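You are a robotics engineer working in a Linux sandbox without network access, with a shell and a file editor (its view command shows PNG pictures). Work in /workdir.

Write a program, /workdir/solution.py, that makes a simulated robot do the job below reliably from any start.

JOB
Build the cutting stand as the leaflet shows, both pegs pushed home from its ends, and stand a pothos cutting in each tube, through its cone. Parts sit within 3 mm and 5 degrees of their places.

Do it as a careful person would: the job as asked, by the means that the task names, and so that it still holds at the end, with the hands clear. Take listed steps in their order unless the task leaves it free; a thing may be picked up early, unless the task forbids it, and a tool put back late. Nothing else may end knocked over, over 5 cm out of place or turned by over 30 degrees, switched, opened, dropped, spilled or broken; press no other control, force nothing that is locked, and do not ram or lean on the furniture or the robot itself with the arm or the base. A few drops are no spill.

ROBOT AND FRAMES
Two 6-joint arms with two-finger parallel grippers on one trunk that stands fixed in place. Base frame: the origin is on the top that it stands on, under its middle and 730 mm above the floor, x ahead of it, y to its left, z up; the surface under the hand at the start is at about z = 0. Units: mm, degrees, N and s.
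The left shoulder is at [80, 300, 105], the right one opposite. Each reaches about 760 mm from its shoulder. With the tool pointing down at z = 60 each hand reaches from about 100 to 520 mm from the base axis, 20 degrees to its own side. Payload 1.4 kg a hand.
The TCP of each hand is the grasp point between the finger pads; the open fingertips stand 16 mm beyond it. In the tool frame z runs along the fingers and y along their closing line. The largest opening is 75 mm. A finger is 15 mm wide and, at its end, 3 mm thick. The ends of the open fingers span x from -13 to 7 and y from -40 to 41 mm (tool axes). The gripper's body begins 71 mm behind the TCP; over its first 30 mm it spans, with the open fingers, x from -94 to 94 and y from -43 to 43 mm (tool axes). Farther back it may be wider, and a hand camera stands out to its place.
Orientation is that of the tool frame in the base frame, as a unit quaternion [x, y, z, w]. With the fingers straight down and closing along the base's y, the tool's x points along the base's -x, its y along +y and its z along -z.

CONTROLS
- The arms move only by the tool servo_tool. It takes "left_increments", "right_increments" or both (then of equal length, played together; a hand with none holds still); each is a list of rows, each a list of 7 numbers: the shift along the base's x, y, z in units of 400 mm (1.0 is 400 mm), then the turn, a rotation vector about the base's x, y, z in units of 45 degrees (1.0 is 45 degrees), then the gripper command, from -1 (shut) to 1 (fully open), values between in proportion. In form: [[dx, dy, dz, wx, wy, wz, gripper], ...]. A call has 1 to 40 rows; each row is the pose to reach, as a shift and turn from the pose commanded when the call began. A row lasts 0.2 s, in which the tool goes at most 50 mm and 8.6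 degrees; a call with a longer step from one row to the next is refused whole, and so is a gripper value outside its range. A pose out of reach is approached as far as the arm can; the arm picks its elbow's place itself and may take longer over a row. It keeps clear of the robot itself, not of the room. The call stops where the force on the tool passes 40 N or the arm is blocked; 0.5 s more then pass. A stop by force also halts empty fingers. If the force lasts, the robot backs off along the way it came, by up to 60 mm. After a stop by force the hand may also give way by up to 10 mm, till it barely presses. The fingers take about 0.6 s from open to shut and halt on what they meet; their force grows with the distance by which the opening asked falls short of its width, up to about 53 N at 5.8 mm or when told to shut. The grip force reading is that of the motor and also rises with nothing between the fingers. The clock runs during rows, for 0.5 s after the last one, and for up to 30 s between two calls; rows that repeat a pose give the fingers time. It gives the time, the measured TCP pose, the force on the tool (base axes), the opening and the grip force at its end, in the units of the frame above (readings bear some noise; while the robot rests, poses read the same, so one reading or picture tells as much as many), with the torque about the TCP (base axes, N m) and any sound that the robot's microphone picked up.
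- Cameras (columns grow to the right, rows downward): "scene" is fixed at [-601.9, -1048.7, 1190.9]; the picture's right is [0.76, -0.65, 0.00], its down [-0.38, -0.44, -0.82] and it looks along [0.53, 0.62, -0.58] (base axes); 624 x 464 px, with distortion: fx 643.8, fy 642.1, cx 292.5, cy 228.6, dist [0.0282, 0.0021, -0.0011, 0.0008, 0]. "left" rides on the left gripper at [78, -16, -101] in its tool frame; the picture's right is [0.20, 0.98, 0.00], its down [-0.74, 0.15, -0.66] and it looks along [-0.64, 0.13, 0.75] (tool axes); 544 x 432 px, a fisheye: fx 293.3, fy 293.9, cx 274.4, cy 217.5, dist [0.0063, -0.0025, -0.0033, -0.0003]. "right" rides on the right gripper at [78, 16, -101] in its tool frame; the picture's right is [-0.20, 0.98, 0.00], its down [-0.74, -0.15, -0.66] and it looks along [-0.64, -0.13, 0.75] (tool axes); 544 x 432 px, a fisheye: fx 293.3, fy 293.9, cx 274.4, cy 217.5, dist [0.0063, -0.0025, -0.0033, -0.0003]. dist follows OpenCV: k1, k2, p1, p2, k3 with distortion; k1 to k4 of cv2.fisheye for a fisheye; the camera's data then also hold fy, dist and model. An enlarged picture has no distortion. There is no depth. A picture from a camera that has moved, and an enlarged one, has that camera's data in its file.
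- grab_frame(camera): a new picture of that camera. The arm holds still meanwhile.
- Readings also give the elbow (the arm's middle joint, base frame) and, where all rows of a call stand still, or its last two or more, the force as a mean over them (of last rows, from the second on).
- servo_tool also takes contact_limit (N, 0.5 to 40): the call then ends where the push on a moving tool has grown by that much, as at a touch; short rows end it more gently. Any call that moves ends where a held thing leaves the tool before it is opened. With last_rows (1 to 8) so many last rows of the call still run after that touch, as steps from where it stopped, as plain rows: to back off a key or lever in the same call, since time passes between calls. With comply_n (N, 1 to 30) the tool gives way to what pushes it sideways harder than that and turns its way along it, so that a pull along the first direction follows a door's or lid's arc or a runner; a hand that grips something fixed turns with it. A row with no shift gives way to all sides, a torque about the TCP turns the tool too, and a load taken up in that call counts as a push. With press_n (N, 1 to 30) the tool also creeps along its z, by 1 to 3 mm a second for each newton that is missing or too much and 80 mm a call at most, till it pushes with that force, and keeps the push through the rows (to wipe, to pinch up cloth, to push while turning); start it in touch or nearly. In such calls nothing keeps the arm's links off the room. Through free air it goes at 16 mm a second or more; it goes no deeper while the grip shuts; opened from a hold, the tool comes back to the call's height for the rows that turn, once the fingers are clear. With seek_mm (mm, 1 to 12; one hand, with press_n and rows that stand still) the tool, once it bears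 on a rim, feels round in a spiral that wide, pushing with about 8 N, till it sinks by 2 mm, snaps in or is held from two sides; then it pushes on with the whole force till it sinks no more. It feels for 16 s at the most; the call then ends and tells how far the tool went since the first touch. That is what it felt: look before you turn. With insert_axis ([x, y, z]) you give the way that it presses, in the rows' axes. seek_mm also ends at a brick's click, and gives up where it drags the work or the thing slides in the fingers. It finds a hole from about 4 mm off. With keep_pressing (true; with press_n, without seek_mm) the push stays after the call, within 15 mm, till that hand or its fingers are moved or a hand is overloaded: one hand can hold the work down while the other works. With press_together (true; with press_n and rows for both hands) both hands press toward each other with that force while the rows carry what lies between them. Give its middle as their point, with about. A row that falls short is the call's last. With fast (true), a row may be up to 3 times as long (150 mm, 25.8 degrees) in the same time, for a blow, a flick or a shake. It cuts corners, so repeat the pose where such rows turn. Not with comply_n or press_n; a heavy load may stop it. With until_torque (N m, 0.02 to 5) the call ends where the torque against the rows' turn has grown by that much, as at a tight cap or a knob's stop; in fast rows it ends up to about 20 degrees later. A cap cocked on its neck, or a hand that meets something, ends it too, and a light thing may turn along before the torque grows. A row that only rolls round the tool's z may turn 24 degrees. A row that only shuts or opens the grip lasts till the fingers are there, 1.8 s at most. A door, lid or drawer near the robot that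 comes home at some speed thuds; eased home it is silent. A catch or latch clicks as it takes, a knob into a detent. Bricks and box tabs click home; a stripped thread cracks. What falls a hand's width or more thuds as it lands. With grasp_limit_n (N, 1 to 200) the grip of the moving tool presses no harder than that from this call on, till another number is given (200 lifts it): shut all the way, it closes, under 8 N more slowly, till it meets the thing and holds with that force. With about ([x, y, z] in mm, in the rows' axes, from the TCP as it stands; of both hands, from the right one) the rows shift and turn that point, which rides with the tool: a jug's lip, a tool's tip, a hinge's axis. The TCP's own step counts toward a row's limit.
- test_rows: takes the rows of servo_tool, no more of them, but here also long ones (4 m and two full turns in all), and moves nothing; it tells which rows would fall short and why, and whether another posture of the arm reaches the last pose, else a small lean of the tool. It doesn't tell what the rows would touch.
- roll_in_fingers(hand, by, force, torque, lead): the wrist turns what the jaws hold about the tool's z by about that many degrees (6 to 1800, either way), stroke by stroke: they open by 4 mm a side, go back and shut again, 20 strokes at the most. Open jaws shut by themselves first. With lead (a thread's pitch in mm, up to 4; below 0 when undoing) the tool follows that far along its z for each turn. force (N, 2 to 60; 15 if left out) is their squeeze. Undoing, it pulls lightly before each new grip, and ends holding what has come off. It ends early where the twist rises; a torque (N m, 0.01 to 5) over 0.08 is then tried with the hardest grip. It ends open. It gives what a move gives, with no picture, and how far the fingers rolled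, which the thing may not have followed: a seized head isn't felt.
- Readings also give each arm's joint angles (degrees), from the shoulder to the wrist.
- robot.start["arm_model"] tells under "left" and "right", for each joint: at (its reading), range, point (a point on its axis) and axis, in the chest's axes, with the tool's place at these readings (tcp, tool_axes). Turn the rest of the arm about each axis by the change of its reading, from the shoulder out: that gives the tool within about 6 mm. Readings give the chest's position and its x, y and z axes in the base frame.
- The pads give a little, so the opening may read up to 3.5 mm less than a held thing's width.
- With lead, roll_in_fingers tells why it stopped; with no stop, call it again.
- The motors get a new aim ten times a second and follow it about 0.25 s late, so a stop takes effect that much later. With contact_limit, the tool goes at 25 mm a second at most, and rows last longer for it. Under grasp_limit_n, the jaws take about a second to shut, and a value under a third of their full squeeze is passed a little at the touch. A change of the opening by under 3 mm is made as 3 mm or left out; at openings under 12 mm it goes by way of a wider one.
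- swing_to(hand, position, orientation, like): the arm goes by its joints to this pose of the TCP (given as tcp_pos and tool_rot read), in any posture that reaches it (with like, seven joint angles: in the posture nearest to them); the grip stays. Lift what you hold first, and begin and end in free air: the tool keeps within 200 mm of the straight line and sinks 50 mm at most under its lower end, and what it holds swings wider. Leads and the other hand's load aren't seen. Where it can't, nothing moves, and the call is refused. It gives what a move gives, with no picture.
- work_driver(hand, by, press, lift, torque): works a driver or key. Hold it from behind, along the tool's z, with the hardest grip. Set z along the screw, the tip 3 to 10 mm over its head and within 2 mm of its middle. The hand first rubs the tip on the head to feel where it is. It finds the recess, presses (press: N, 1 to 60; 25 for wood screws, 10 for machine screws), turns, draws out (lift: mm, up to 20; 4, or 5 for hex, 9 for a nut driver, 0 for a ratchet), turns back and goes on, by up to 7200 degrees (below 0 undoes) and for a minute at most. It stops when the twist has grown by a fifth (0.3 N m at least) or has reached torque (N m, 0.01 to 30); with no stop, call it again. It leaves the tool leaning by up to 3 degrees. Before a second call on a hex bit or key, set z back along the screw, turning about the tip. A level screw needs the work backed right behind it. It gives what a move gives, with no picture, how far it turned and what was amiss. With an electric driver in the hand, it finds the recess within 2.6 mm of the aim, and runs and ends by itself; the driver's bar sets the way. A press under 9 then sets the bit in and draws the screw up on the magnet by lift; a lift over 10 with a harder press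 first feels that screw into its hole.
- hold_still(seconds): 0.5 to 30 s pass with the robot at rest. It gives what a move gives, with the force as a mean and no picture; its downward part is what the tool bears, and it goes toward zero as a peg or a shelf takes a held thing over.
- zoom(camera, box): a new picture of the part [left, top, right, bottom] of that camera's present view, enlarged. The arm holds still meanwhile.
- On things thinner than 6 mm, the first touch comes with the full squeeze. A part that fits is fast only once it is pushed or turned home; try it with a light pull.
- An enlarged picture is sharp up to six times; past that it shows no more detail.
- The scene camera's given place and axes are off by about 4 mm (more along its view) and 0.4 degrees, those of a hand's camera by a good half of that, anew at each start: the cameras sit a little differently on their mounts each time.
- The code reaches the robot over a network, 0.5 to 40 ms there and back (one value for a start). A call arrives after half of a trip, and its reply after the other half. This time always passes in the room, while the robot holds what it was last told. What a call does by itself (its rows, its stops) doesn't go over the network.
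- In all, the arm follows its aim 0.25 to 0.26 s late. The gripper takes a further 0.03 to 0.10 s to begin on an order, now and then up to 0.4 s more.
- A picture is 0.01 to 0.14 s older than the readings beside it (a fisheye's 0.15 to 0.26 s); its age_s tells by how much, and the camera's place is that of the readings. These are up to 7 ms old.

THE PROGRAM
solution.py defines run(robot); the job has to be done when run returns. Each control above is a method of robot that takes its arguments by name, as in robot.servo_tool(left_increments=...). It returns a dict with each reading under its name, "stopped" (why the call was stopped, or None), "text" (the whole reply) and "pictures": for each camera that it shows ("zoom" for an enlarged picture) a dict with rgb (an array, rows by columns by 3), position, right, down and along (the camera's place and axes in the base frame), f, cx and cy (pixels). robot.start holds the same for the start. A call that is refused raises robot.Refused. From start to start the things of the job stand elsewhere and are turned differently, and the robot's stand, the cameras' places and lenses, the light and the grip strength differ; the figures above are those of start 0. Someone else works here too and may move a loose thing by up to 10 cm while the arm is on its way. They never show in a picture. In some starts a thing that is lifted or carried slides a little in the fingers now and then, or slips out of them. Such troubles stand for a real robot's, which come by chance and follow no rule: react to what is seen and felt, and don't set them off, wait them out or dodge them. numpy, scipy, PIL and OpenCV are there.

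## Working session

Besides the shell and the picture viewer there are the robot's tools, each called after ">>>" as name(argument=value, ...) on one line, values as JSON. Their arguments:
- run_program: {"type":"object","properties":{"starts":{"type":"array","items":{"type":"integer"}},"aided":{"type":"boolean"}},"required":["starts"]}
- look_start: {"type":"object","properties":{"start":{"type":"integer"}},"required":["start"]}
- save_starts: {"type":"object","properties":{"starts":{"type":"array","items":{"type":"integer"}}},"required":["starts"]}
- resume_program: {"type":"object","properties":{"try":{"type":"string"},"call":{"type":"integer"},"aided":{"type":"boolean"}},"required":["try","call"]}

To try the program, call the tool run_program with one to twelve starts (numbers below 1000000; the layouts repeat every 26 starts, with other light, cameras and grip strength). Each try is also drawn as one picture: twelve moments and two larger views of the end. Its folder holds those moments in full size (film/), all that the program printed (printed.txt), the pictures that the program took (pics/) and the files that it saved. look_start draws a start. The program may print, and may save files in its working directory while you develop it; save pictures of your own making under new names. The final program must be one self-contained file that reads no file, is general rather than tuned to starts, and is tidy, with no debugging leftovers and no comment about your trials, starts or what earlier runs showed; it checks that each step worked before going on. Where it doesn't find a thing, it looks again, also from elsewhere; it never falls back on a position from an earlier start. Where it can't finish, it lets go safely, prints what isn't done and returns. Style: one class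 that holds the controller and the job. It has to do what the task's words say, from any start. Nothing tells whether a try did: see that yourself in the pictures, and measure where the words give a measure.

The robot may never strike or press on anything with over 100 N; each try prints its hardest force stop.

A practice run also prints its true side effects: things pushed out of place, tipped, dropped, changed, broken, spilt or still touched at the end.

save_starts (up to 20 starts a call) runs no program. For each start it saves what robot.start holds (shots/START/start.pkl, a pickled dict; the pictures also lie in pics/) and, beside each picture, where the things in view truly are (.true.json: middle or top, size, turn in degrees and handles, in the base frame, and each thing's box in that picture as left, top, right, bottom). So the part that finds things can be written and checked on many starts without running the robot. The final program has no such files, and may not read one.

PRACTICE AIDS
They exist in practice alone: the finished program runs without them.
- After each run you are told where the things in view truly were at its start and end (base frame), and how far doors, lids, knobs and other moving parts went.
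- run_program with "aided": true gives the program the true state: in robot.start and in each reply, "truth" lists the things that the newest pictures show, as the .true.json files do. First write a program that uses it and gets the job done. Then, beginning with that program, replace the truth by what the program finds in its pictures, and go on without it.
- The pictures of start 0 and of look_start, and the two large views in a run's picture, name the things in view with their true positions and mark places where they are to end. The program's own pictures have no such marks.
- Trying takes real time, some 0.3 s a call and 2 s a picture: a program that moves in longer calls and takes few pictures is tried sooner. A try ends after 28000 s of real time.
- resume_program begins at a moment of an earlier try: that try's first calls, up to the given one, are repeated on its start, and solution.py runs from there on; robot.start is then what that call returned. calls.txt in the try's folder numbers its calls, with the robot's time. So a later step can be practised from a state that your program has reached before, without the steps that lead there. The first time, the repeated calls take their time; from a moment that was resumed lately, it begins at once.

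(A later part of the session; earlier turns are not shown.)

View /workdir/tmp/a.png

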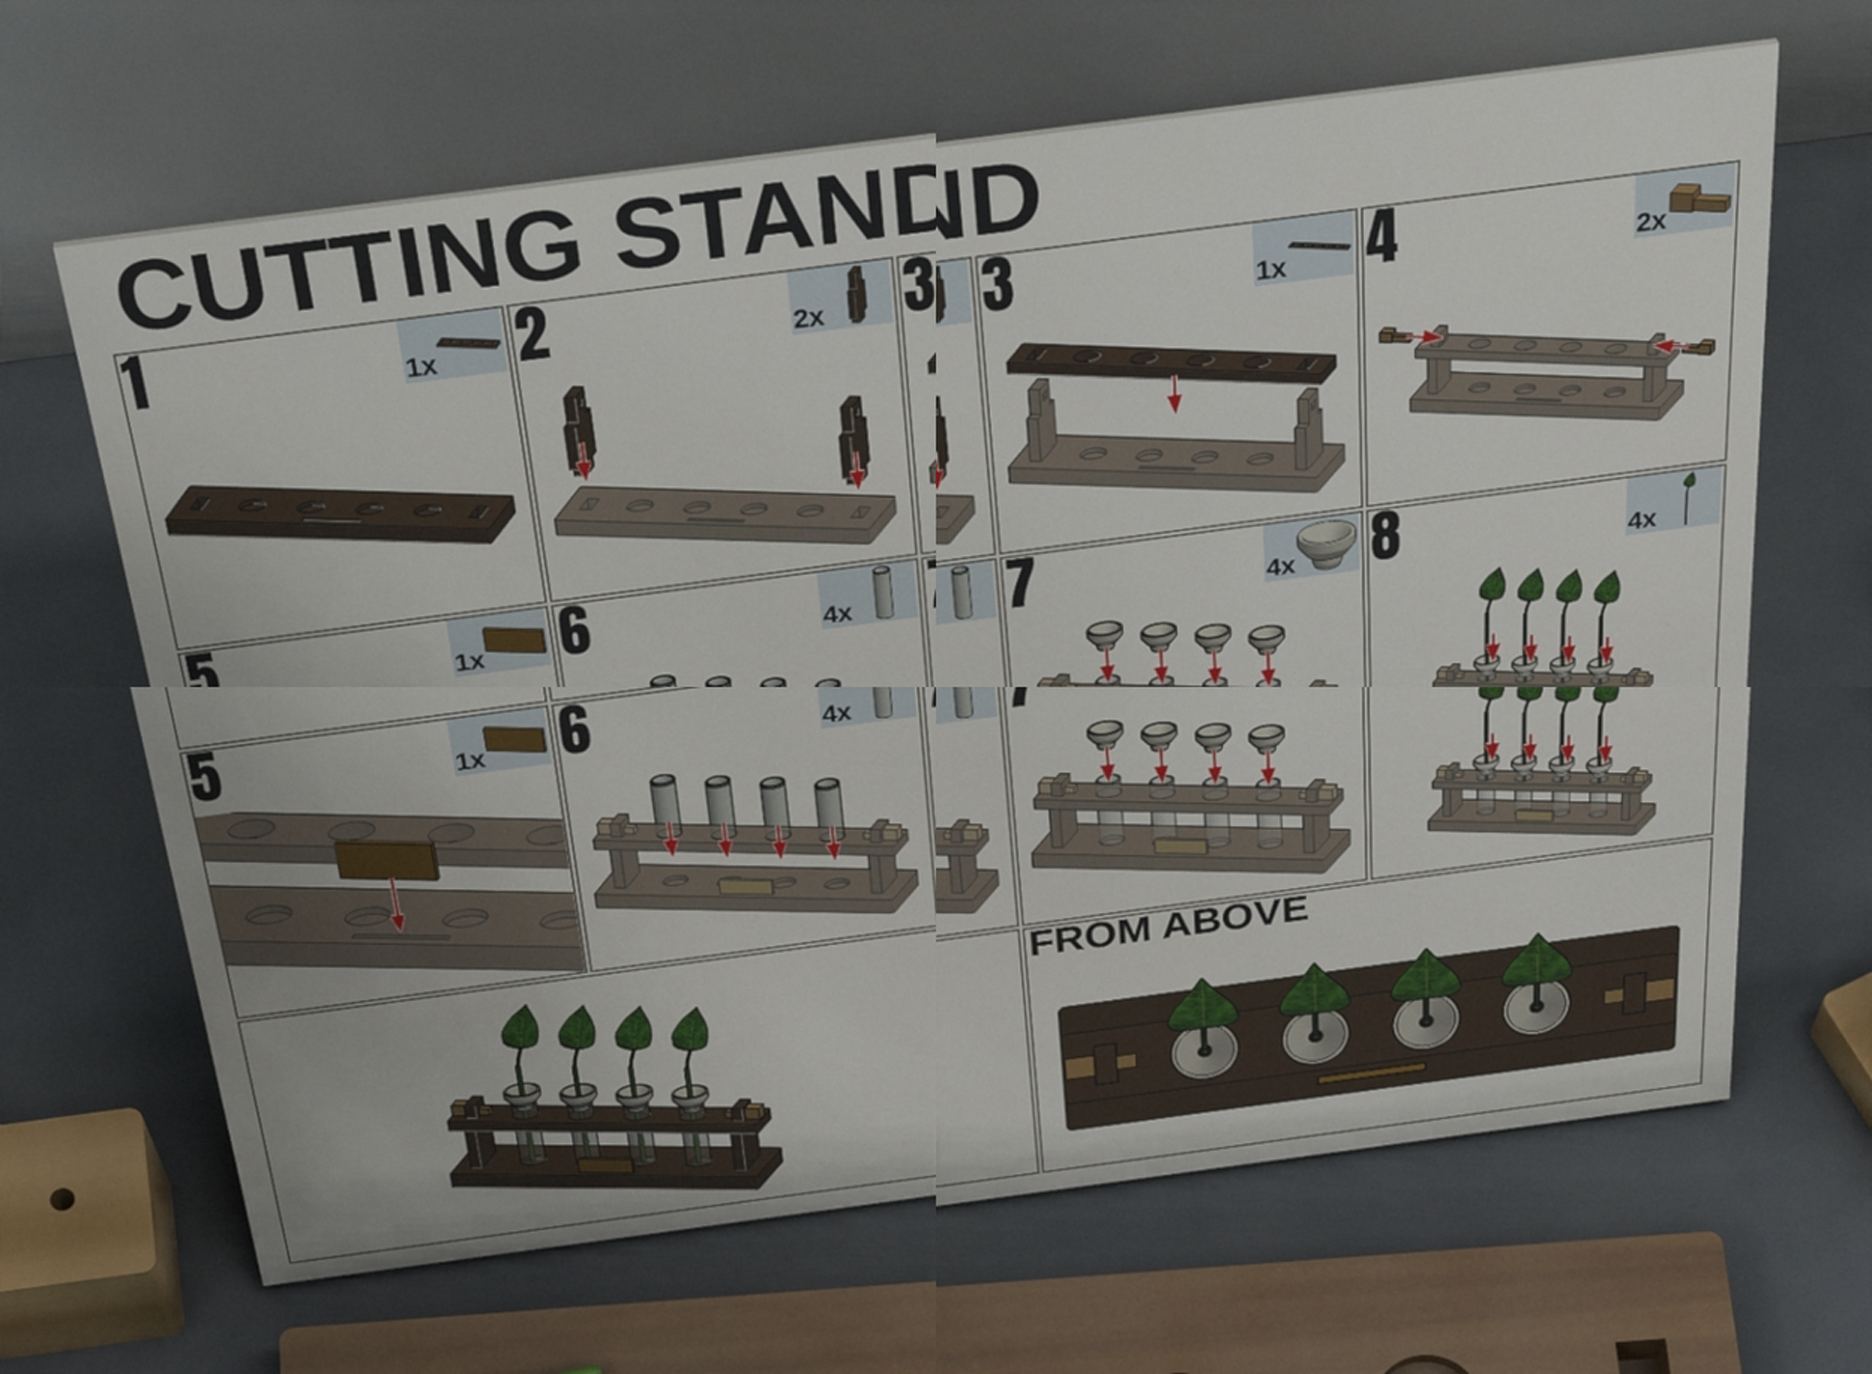

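View /workdir/tmp/b.png

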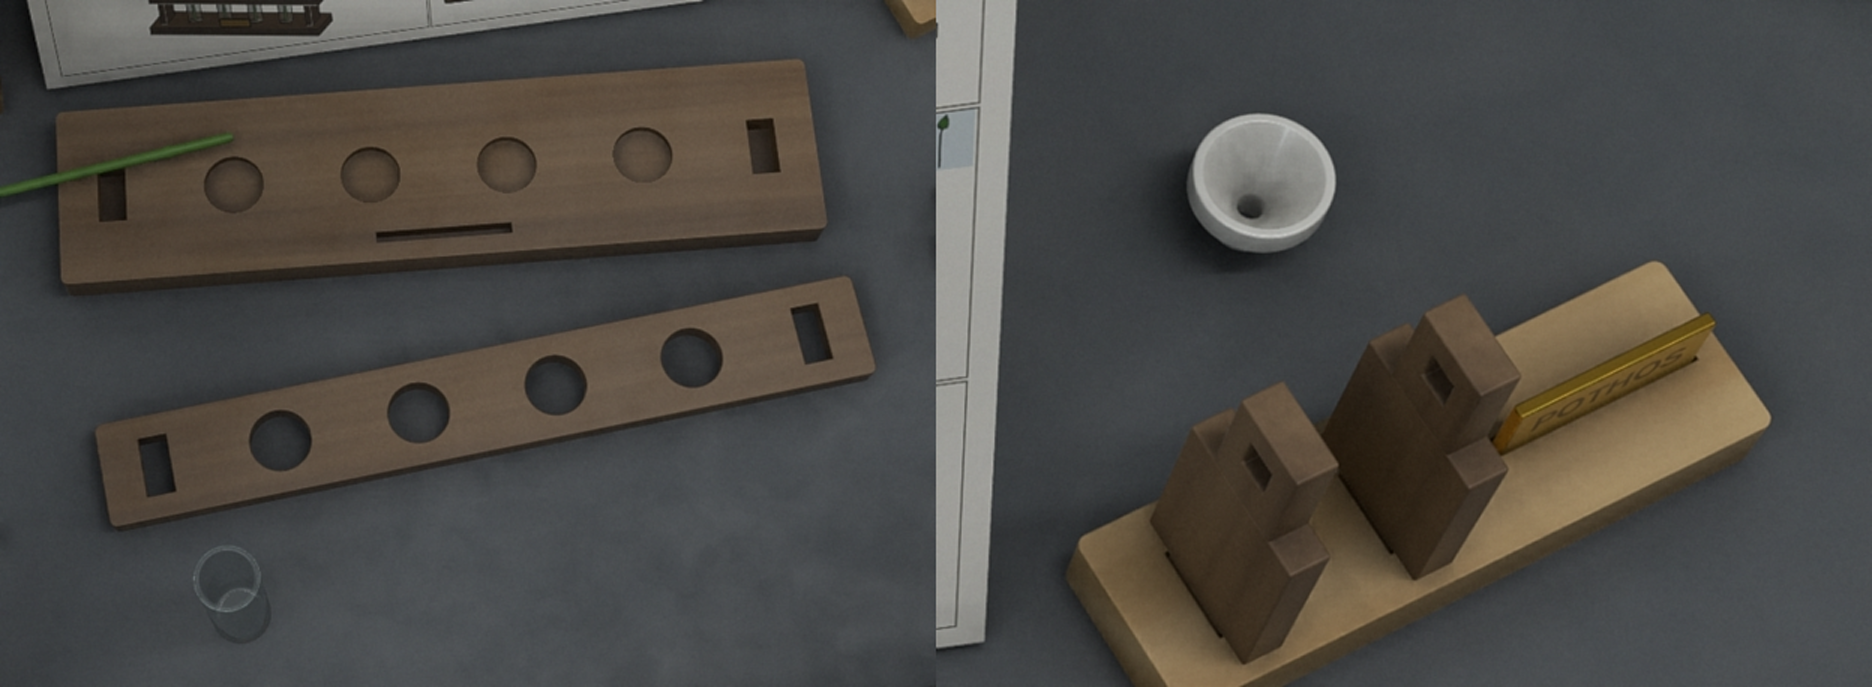

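View /workdir/tmp/m6.png

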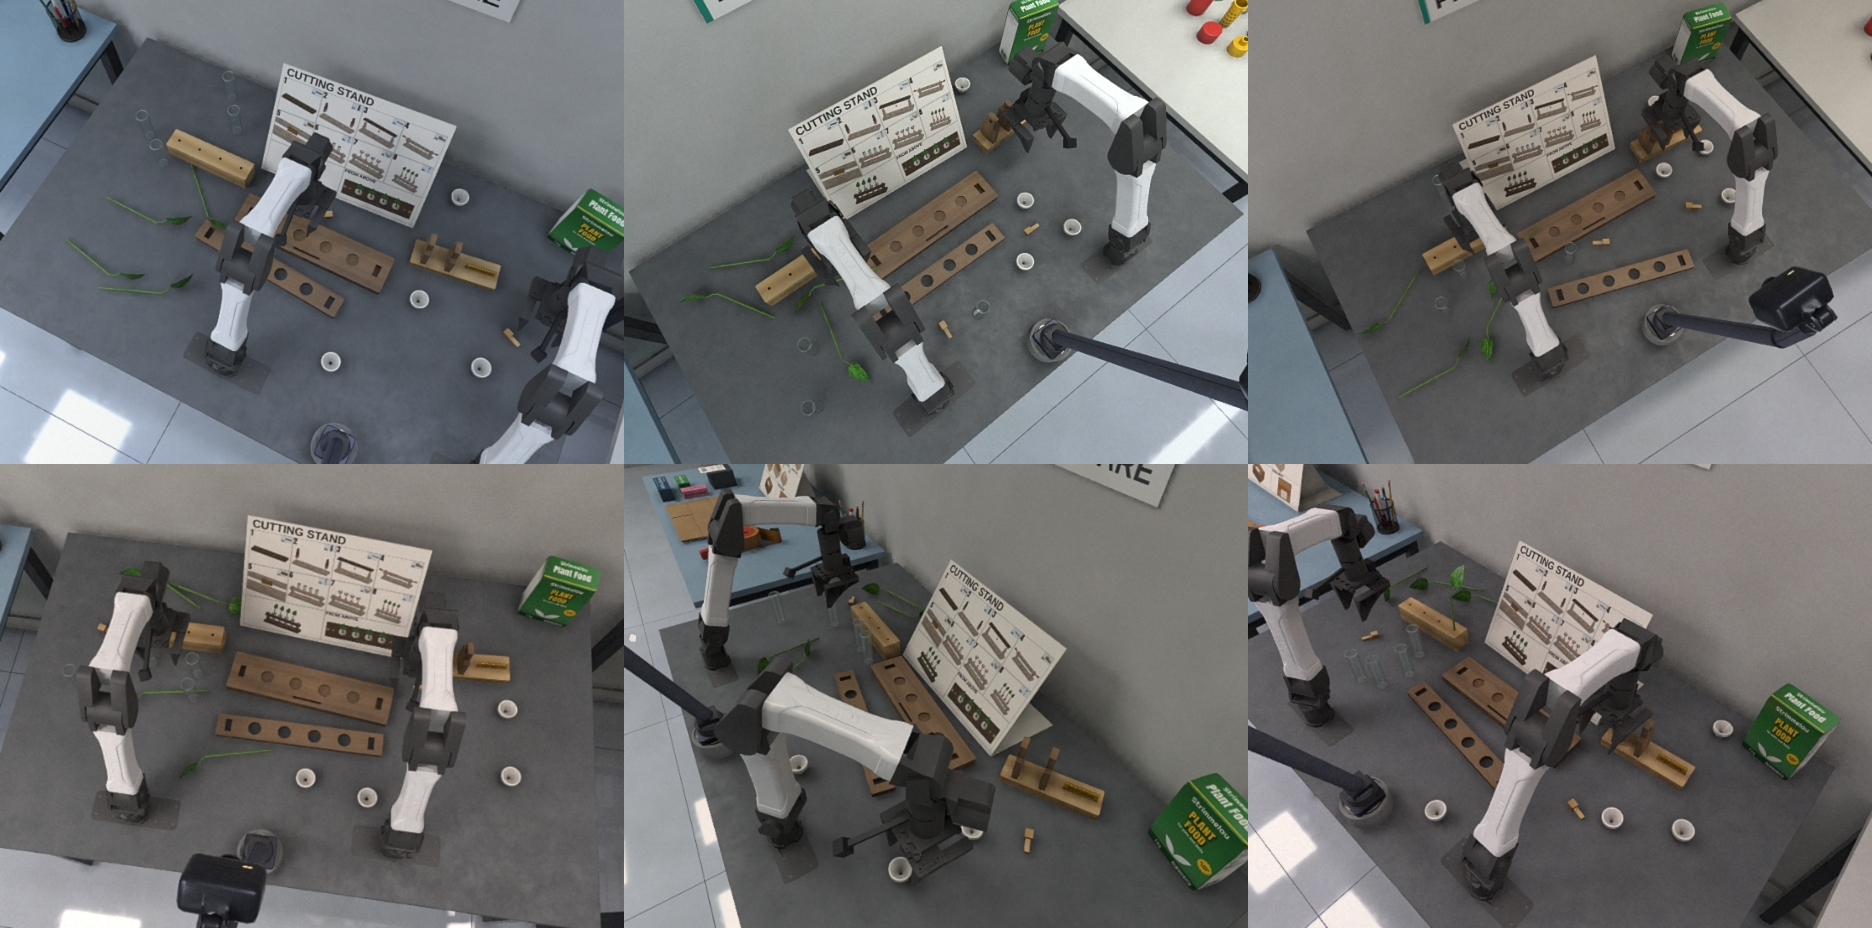

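View /workdir/tmp/m12.png

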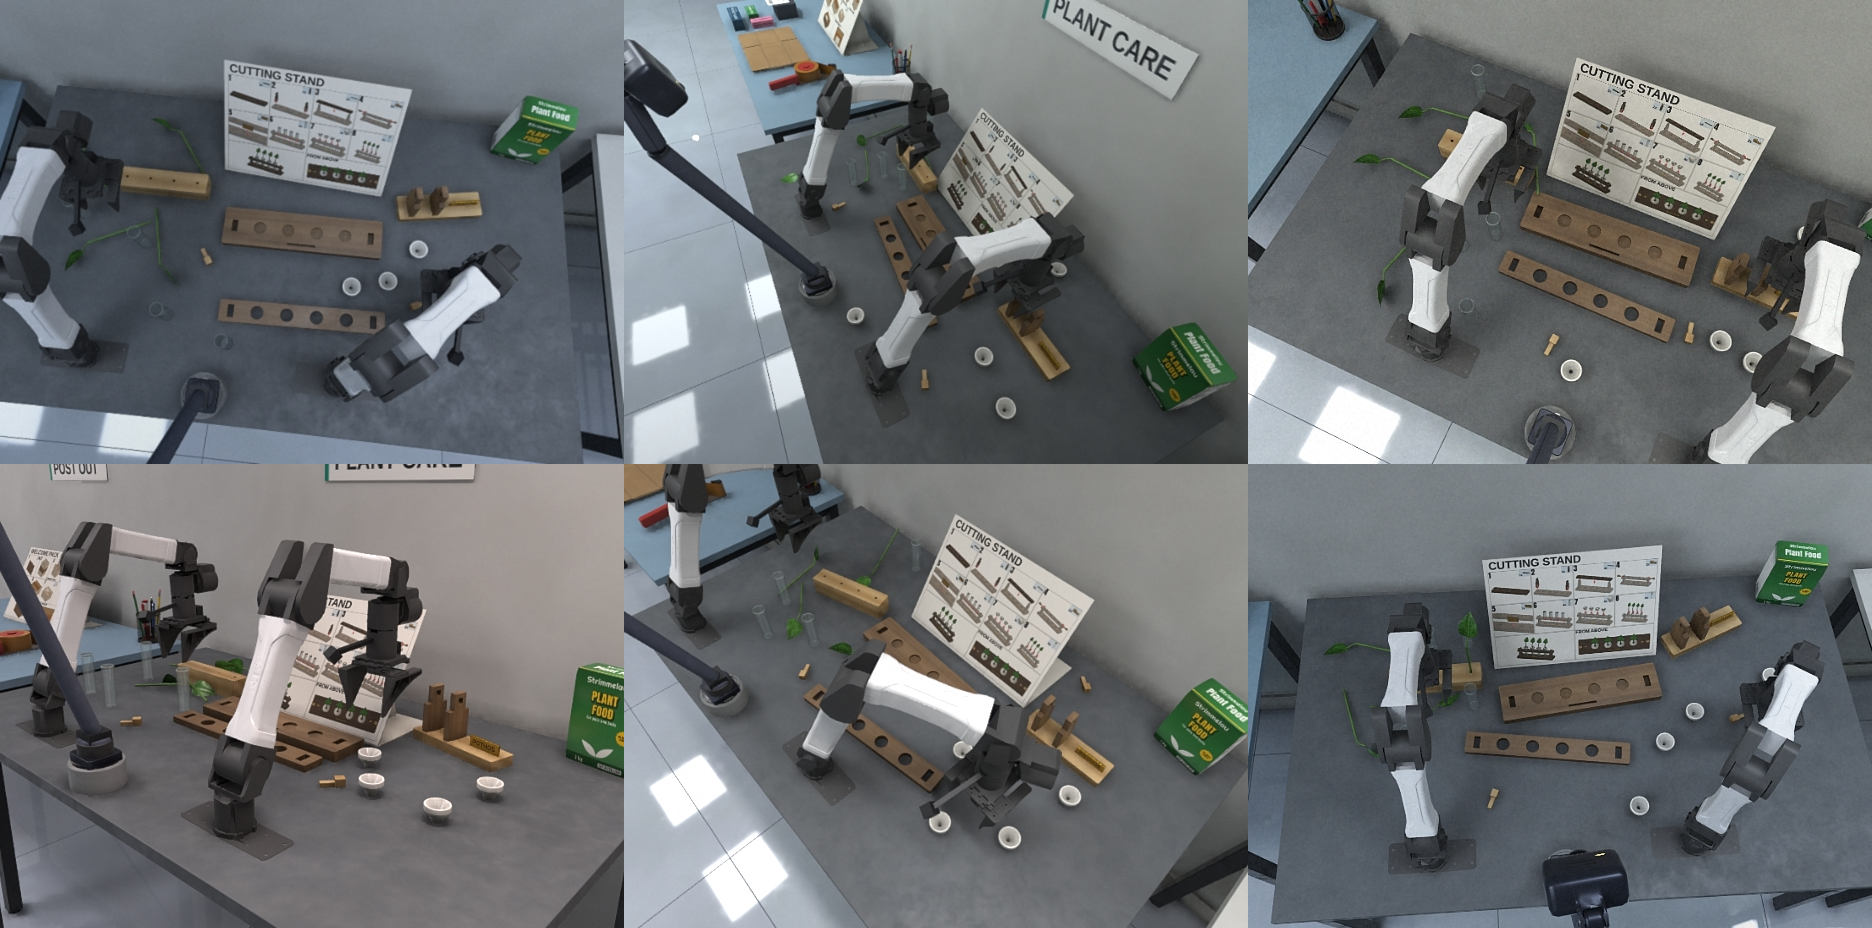

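View /workdir/tmp/m18.png

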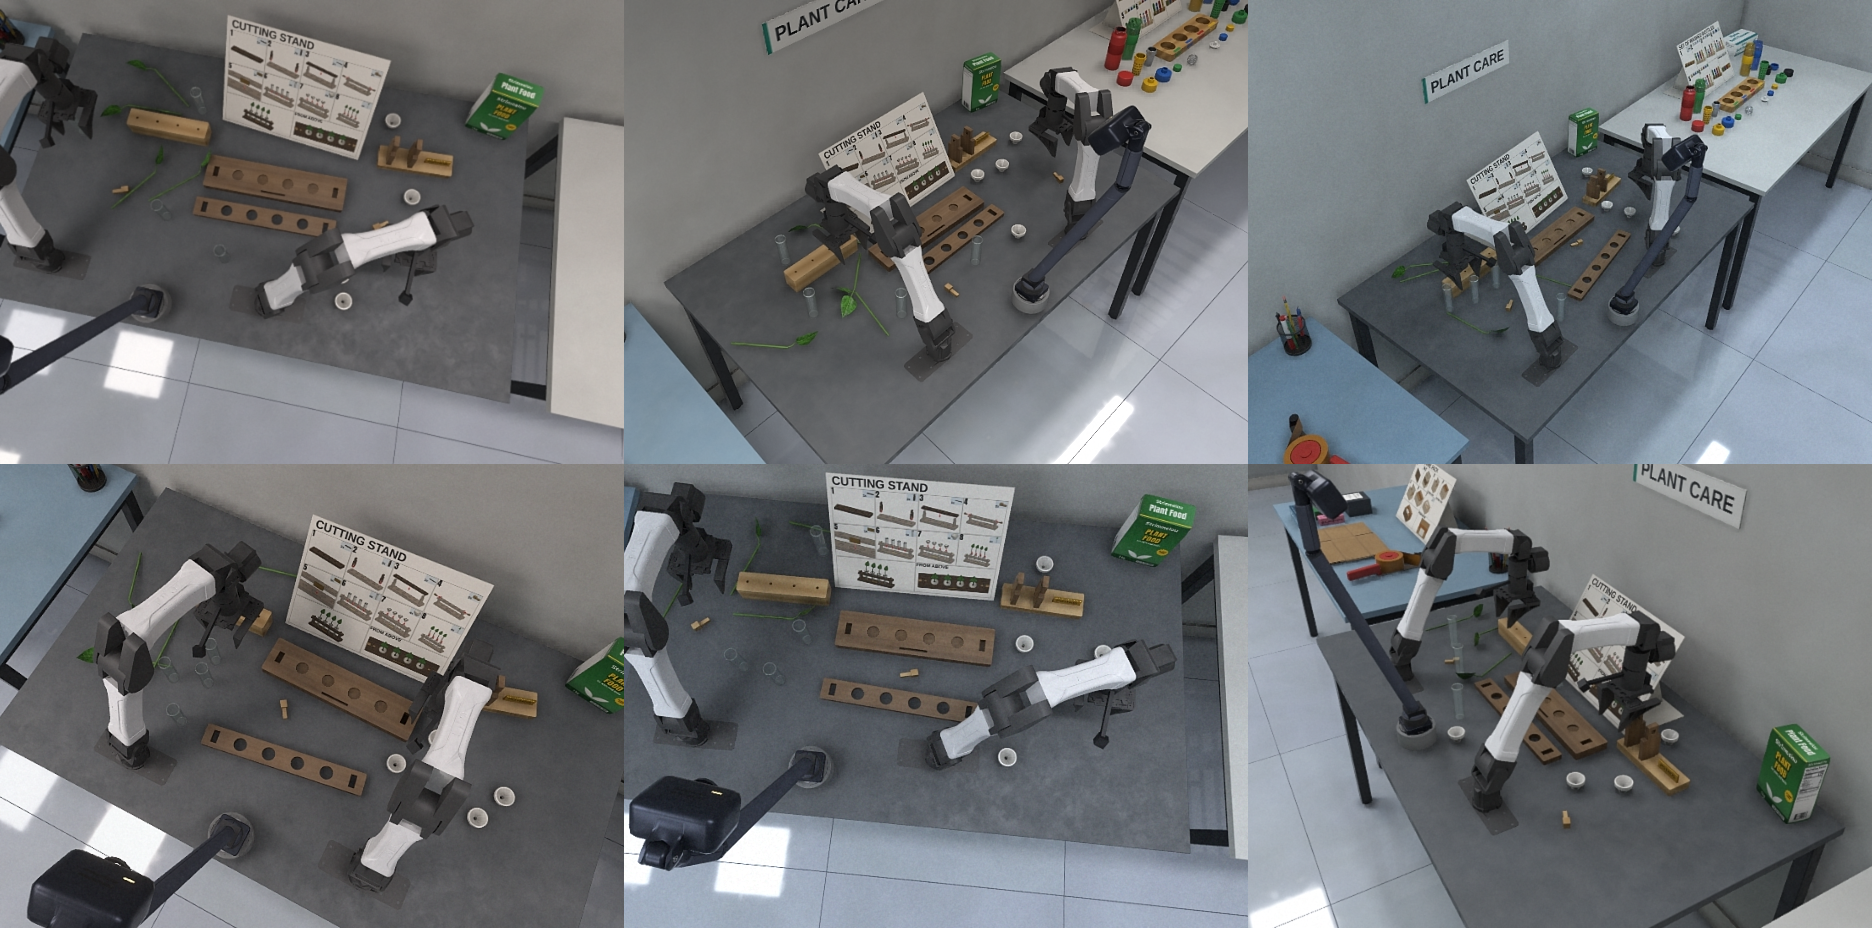

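```bash
cd /workdir && cat > tmp/kin0.py <<'E'
import pickle,numpy as np
from scipy.spatial.transform import Rotation as Rot
np.set_printoptions(precision=3,suppress=True,linewidth=160)
ref=[0,0,0,90,90,90,0]
for side in ('left','right'):
  P=[];A=[];T=[];X=[]
  for s in range(26):
    d=pickle.load(open(f'shots/{s}/start.pkl','rb'));m=d['arm_model'][side]
    p=np.array(m['point']);a=np.array(m['axis']);t=np.array(m['tcp']);ax=np.array(m['tool_axes'])
    for j in range(7):
        if j==2: continue
        R=Rot.from_rotvec(a[j]/np.linalg.norm(a[j])*np.radians(ref[j]-m['at'][j])).as_matrix()
        p[j+1:]=(p[j+1:]-p[j])@R.T+p[j];a[j+1:]=a[j+1:]@R.T;t=R@(t-p[j])+p[j];ax=ax@R.T
    P.append(p);A.append(a);T.append(t);X.append(ax)
  print(side);print(np.hstack([np.mean(P,0),np.std(P,0),np.mean(A,0)]));print(np.mean(T,0),np.std(T,0));print(np.mean(X,0))
E
python3 tmp/kin0.py; python3 - <<'E'
import pickle,numpy as np
for s in range(26):
    d=pickle.load(open(f'/workdir/shots/{s}/start.pkl','rb'))
    print(s,[ (p['f'],p['cx'],p['cy'],p['rgb'].shape[:2],list(p['dist'][:2])) for c,p in d['pictures'].items() if c!='scene']) if s<4 else None
E
```

```text
left
[[ 60.    300.    -40.9     0.      0.      0.      0.      0.     -1.   ]
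 [ 80.005 299.977  -0.      0.012   0.016   0.      0.      1.      0.   ]
 [ 80.005 299.977  -0.      0.012   0.016   0.      0.      0.      0.   ]
 [ 79.979 299.982 264.024   0.037   0.033   0.023   0.      1.     -0.   ]
 [324.991 299.97  324.029   0.033   0.029   0.028   0.      1.     -0.   ]
 [364.487 299.99  250.02    0.03    0.04    0.036   1.      0.     -0.   ]
 [324.98  300.    214.718   0.039   0.033   0.029   0.     -0.      1.   ]]
[280.981 300.004  83.736] [0.031 0.027 0.025]
[[-1.  0.  0.]
 [ 0.  1.  0.]
 [-0.  0. -1.]]
right
[[  60.    -300.     -40.9      0.       0.       0.       0.       0.       1.   ]
 [  80.005 -299.973   -0.       0.024    0.02     0.       0.       1.       0.   ]
 [  80.005 -299.973   -0.       0.024    0.02     0.       0.       0.       0.   ]
 [  79.986 -299.979  264.032    0.031    0.03     0.033    0.       1.      -0.   ]
 [ 324.986 -299.962  324.031    0.033    0.029    0.033    0.       1.      -0.   ]
 [ 364.491 -299.984  250.031    0.029    0.032    0.039   -1.       0.       0.   ]
 [ 324.986 -300.003  214.726    0.027    0.029    0.031   -0.       0.      -1.   ]]
[ 280.986 -300.008   83.723] [0.042 0.033 0.03 ]
[[-1.  0.  0.]
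 [-0.  1.  0.]
 [-0.  0. -1.]]
0 [(293.3, 274.4, 217.5, (432, 544), [np.float64(0.0063), np.float64(-0.0025)]), (293.3, 274.4, 217.5, (432, 544), [np.float64(0.0063), np.float64(-0.0025)])]
1 [(293.3, 274.4, 217.5, (432, 544), [np.float64(0.0063), np.float64(-0.0025)]), (293.3, 274.4, 217.5, (432, 544), [np.float64(0.0063), np.float64(-0.0025)])]
2 [(293.3, 274.4, 217.5, (432, 544), [np.float64(0.0063), np.float64(-0.0025)]), (293.3, 274.4, 217.5, (432, 544), [np.float64(0.0063), np.float64(-0.0025)])]
3 [(293.3, 274.4, 217.5, (432, 544), [np.float64(0.0063), np.float64(-0.0025)]), (293.3, 274.4, 217.5, (432, 544), [np.float64(0.0063), np.float64(-0.0025)])]
```

```bash
cd /workdir && cat > lib.py <<'E'
import numpy as np, cv2, json, pickle, time
from scipy.spatial.transform import Rotation as Rot
np.set_printoptions(precision=2,suppress=True,linewidth=170)
def rx(a):
    c,s=np.cos(np.radians(a)),np.sin(np.radians(a));return np.array([[1,0,0],[0,c,-s],[0,s,c]])
def ry(a):
    c,s=np.cos(np.radians(a)),np.sin(np.radians(a));return np.array([[c,0,s],[0,1,0],[-s,0,c]])
def rz(a):
    c,s=np.cos(np.radians(a)),np.sin(np.radians(a));return np.array([[c,-s,0],[s,c,0],[0,0,1]])
def pose(R=np.eye(3),p=(0,0,0)):
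    T=np.eye(4);T[:3,:3]=R;T[:3,3]=p;return T
def inv(T): return pose(T[:3,:3].T,-T[:3,:3].T@T[:3,3])
def app(T,p): return np.asarray(p)@T[:3,:3].T+T[:3,3]
def rotvec(R): return np.degrees(Rot.from_matrix(R).as_rotvec())
def rotm(v): return Rot.from_rotvec(np.radians(v)).as_matrix()
SIDE={'left':1,'right':-1}
LO=np.array([-148,-88,2,-88,-88,-118.]);HI=np.array([148,118,175,88,88,118.])
def joints(r,h):
    q=r[h+'_joint angles'];s=-SIDE[h]
    return np.array([s*q[0],q[1],q[3],q[4],s*(q[5]-90),s*q[6]])
def chain(h,a):
    R0=rz(a[0]);S=np.array([60,300*SIDE[h],105.])+R0@[20,0,0]
    E=S+R0@ry(a[1])@[0,0,264];P=E+R0@ry(a[1]+a[2])@[-60,0,245]
    R3=R0@ry(a[1]+a[2]+a[3]);W=P+R3@[0,0,74];R=R3@rx(a[4])@rz(a[5])
    return S,E,P,W,pose(R,W+R@[44,0,166.3])
def fk(h,a): return chain(h,a)[-1]
def ik(h,T,margin=0):
    W=app(T,[-44,0,-166.3])-[60,300*SIDE[h],105]
    a0=np.degrees(np.arctan2(W[1],W[0]));M=rz(-a0)@T[:3,:3]
    a4=-np.degrees(np.arcsin(np.clip(M[1,2],-1,1)));p=np.degrees(np.arctan2(M[0,2],M[2,2]))%360
    a5=np.degrees(np.arctan2(M[1,0],M[1,1]))
    u=np.hypot(W[0],W[1])-20-74*np.sin(np.radians(p));v=W[2]-74*np.cos(np.radians(p))
    L1,L2=264,np.hypot(245,60);c=(u*u+v*v-L1*L1-L2*L2)/(2*L1*L2)
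    if abs(c)>1: return None
    e=np.arccos(c);a1=np.degrees(np.arctan2(u,v)-np.arctan2(L2*np.sin(e),L1+L2*np.cos(e)));a2=np.degrees(e+np.arctan2(60,245))
    a=np.array([a0,a1,a2,p-a1-a2,a4,a5])
    return a if (a>=LO+margin).all() and (a<=HI-margin).all() else None
def read(r,h): return pose(Rot.from_quat(r[h+'_tool_rot']).as_matrix(),r[h+'_tcp_pos'])
def campose(p): 
    R=np.array([p['right'],p['down'],p['along']],float).T;U,_,V=np.linalg.svd(R);return pose(U@V,p['position'])
def project(p,X):
    X=np.atleast_2d(X);x=X[:,:2]/np.maximum(X[:,2:],1e-6);m=p.get('model');
    if m=='fisheye':
        r=np.hypot(X[:,0],X[:,1])+1e-12;t=np.arctan2(r,X[:,2]);k=p['dist'];t2=t*t
        x=X[:,:2]*(t*(1+t2*(k[0]+t2*(k[1]+t2*(k[2]+t2*k[3]))))/r)[:,None]
    elif m=='radial':
        k=p['dist'];r2=(x*x).sum(1);g=1+k[0]*r2+k[1]*r2*r2+k[4]*r2**3;u,v=x.T
        x=np.c_[u*g+2*k[2]*u*v+k[3]*(r2+2*u*u),v*g+k[2]*(r2+2*v*v)+2*k[3]*u*v]
    return x*[p['f'],p.get('fy',p['f'])]+[p['cx'],p['cy']]
def tool(h,p,tilt=0,head=None,roll=0):
    "fingers tilted outward by tilt toward heading head, rolled about the vertical"
    if head is None: head=np.degrees(np.arctan2(p[1]-300*SIDE[h],p[0]-60))
    return pose(rz(head)@ry(180-tilt)@rz(roll),p)
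class Bot:
    def __init__(s,robot): s.robot=robot;s.r=robot.start;s.g={'left':1,'right':1};s.log=[]
    def T(s,h): return read(s.r,h)
    def q(s,h): return joints(s.r,h)
    def rows(s,h,Ts,T0=None,**kw):
        T0=s.T(h) if T0 is None else T0
        rows=[list((T[:3,3]-T0[:3,3])/400)+list(rotvec(T[:3,:3]@T0[:3,:3].T)/45)+[s.g[h]] for T in Ts]
        s.r=s.robot.servo_tool(**{h+'_increments':[[float(x) for x in r] for r in rows]},**kw);return s.r
    def goq(s,h,q1):
        while True:
            q0=s.q(h)
            for n in range(2,200):
                Ts=[fk(h,q0+(q1-q0)*(1-np.cos(np.pi*k/n))/2) for k in range(n+1)]
                if all(np.linalg.norm(a[:3,3]-b[:3,3])<40 and np.linalg.norm(rotvec(a[:3,:3].T@b[:3,:3]))<8 for a,b in zip(Ts,Ts[1:])):break
            s.rows(h,Ts[1:21] if n>30 else Ts[1:],Ts[0])
            if n<=30: return
    def go(s,h,T):
        q=ik(h,T)
        if q is None: print('no ik');return False
        s.goq(h,q);return True
    def step(s,h,d,w=(0,0,0),n=1,**kw):
        rows=[[float(x) for x in np.r_[np.array(d)/400*(k+1)/n,np.array(w)/45*(k+1)/n,s.g[h]]] for k in range(n)]
        s.r=s.robot.servo_tool(**{h+'_increments':rows},**kw);return s.r
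    def snap(s,cam,tag=None,box=None):
        t=time.time()
        r=s.robot.grab_frame(camera=cam) if box is None else s.robot.zoom(camera=cam,box=[float(x) for x in box])
        p=r['pictures'][cam if box is None else 'zoom']
        s.log.append(dict(tag=tag,cam=cam,box=box,pic=p,r={k:v for k,v in s.r.items() if k!='pictures'},r2={k:v for k,v in r.items() if k!='pictures'},dt=time.time()-t));return p
    def save(s): pickle.dump(s.log,open('log.pkl','wb'))
E
cat > solution.py <<'E'
import sys,os
sys.path.insert(0,'/workdir')
from lib import *
def run(robot):
    print(os.getcwd(),os.cpu_count())
    b=Bot(robot);t0=time.time()
    for h in ('left','right'):
        print(h,b.q(h),ik(h,b.T(h)),(fk(h,b.q(h))-b.T(h))[:3,3],(inv(b.T(h))@campose(robot.start['pictures'][h])).round(4).tolist())
    h='right'
    b.go(h,tool(h,[330,-150,150],20));print(b.T(h)[:3,3],b.q(h))
    for ax in range(3):
      for d in [0,0,1,1,1,1,1,1,-1,-1,-1,-1,-1,-1,.3,.3,.3,.3,.3,5,-5,10,-10]:
        T=b.T(h);q=b.q(h);v=np.zeros(3);v[ax]=d;r=b.step(h,v)
        print(ax,d,b.T(h)[:3,3]-T[:3,3],rotvec(b.T(h)[:3,:3]@T[:3,:3].T),b.q(h)-q,r[h+'_contact_force'],r['time_s'])
    print('real',time.time()-t0);t0=time.time()
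    for i in range(3):b.snap('right')
    print('real',time.time()-t0);t0=time.time()
    for i in range(3):b.snap('right',box=[172,100,372,260])
    print('real',time.time()-t0);t0=time.time()
    b.snap('right',box=[0,0,544,432]);b.snap('right',box=[0,0,200,160]);b.snap('scene')
    print(b.log[0]['r2']['text']);print(b.log[3]['r2']['text'])
    for l in b.log: print({k:v for k,v in l['pic'].items() if k!='rgb'},l['pic']['rgb'].shape,l['dt'])
    b.save()
E
```

```text
(no output)
```

>>> run_program(starts=[9])

```text
start 9: the program ran to its end; ended at 52 s after 79 calls; force stops 0; side effects: none; picture: runs/005_start9/film.png
truly, at the start (base frame, mm): walnut base board middle [408.0, -60.0, 12.0], turned -97.0 degrees; walnut rail middle [288.0, -50.0, 8.0], turned -90.0 degrees; walnut upright middle [515.0, -362.0, 64.0], turned -87.0 degrees; locking peg middle [499.0, 471.0, 9.0], turned 76.0 degrees; walnut upright middle [518.0, -422.0, 64.0], turned -87.0 degrees; locking peg middle [452.0, -335.0, 9.0], turned -79.0 degrees; brass name plate middle [521.0, -497.0, 28.0], turned -87.0 degrees; glass tube middle [412.0, 221.0, 53.0], turned -107.0 degrees; ceramic cone middle [181.0, -79.0, 15.0], turned -18.0 degrees; pothos cutting middle [637.0, 229.0, 4.0], turned 169.0 degrees; glass tube middle [346.0, 220.0, 53.0], turned -169.0 degrees; ceramic cone middle [414.0, -537.0, 15.0], turned -18.0 degrees; pothos cutting middle [625.0, 362.0, 15.0], turned 99.0 degrees; glass tube middle [428.0, 341.0, 53.0], turned 176.0 degrees; ceramic cone middle [155.0, -224.0, 15.0], turned 55.0 degrees; pothos cutting middle [324.0, 290.0, 15.0], turned 139.0 degrees
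truly, at the end (base frame, mm): walnut base board middle [408.0, -60.0, 12.0], turned -97.0 degrees; walnut rail middle [288.0, -50.0, 8.0], turned -90.0 degrees; walnut upright middle [515.0, -362.0, 64.0], turned -87.0 degrees; locking peg middle [499.0, 471.0, 9.0], turned 76.0 degrees; walnut upright middle [518.0, -422.0, 64.0], turned -87.0 degrees; locking peg middle [452.0, -335.0, 9.0], turned -79.0 degrees; brass name plate middle [521.0, -497.0, 28.0], turned -87.0 degrees; glass tube middle [412.0, 221.0, 53.0], turned -107.0 degrees; ceramic cone middle [181.0, -79.0, 15.0], turned -18.0 degrees; pothos cutting middle [637.0, 229.0, 4.0], turned 169.0 degrees; glass tube middle [346.0, 220.0, 53.0], turned -169.0 degrees; ceramic cone middle [414.0, -537.0, 15.0], turned -18.0 degrees; pothos cutting middle [625.0, 362.0, 15.0], turned 99.0 degrees; glass tube middle [428.0, 341.0, 53.0], turned 176.0 degrees; ceramic cone middle [155.0, -224.0, 15.0], turned 55.0 degrees; pothos cutting middle [324.0, 290.0, 15.0], turned 139.0 degrees
.1,  219.3]), 'right': array([-0.31,  0.95,  0.07]), 'down': array([0.49, 0.1 , 0.87]), 'along': array([ 0.82,  0.3 , -0.5 ]), 'f': 293.3, 'cx': 274.4, 'cy': 217.5, 'fy': 293.9, 'dist': array([ 0.01, -0.  , -0.  , -0.  ]), 'model': 'fisheye', 'age_s': 0.228} (432, 544, 3) 1.1055114269256592
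{'position': array([ 229.7, -185.1,  219.3]), 'right': array([-0.31,  0.95,  0.07]), 'down': array([0.49, 0.1 , 0.87]), 'along': array([ 0.82,  0.3 , -0.5 ]), 'f': 293.3, 'cx': 274.4, 'cy': 217.5, 'fy': 293.9, 'dist': array([ 0.01, -0.  , -0.  , -0.  ]), 'model': 'fisheye', 'age_s': 0.248} (432, 544, 3) 0.77060866355896
{'position': array([ 229.7, -185.1,  219.3]), 'right': array([-0.31,  0.95,  0.07]), 'down': array([0.49, 0.1 , 0.87]), 'along': array([ 0.82,  0.3 , -0.5 ]), 'f': 293.3, 'cx': 274.4, 'cy': 217.5, 'fy': 293.9, 'dist': array([ 0.01, -0.  , -0.  , -0.  ]), 'model': 'fisheye', 'age_s': 0.234} (432, 544, 3) 0.7747864723205566
{'position': array([ 229.7, -185.1,  219.3]), 'right': array([-0.31,  0.95,  0.07]), 'down': array([0.49, 0.1 , 0.87]), 'along': array([ 0.82,  0.3 , -0.5 ]), 'f': 724.4, 'cx': 278.8, 'cy': 376.6, 'age_s': 0.254} (544, 544, 3) 0.7122163772583008
{'position': array([ 229.7, -185.2,  219.3]), 'right': array([-0.31,  0.95,  0.07]), 'down': array([0.49, 0.1 , 0.87]), 'along': array([ 0.82,  0.3 , -0.5 ]), 'f': 724.4, 'cx': 278.8, 'cy': 376.6, 'age_s': 0.251} (544, 544, 3) 0.6587255001068115
{'position': array([ 229.7, -185.2,  219.3]), 'right': array([-0.31,  0.95,  0.07]), 'down': array([0.49, 0.1 , 0.87]), 'along': array([ 0.82,  0.3 , -0.5 ]), 'f': 724.4, 'cx': 278.8, 'cy': 376.6, 'age_s': 0.248} (544, 544, 3) 0.6509873867034912
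{'position': array([ 229.7, -185.2,  219.3]), 'right': array([-0.31,  0.95,  0.07]), 'down': array([0.49, 0.1 , 0.87]), 'along': array([ 0.82,  0.3 , -0.5 ]), 'f': 126.8, 'cx': 271.8, 'cy': 271.8, 'age_s': 0.244} (544, 544, 3) 0.6485245227813721
{'position': array([ 229.7, -185.2,  219.3]), 'right': array([-0.31,  0.95,  0.07]), 'down': array([0.49, 0.1 , 0.87]), 'along': array([ 0.82,  0.3 , -0.5 ]), 'f': 280.1, 'cx': 600.4, 'cy': 600.4, 'age_s': 0.231} (544, 544, 3) 0.640817403793335
{'position': array([-150.9,  -89.6, 1471.1]), 'right': array([ 0.13, -0.99,  0.  ]), 'down': array([-0.93, -0.12, -0.35]), 'along': array([ 0.35,  0.05, -0.94]), 'f': 637.8, 'cx': 292.5, 'cy': 228.6, 'fy': 636.1, 'dist': array([ 0.03,  0.  , -0.  ,  0.  ,  0.  ]), 'model': 'radial', 'age_s': 0.089} (464, 624, 3) 0.5155127048492432
```

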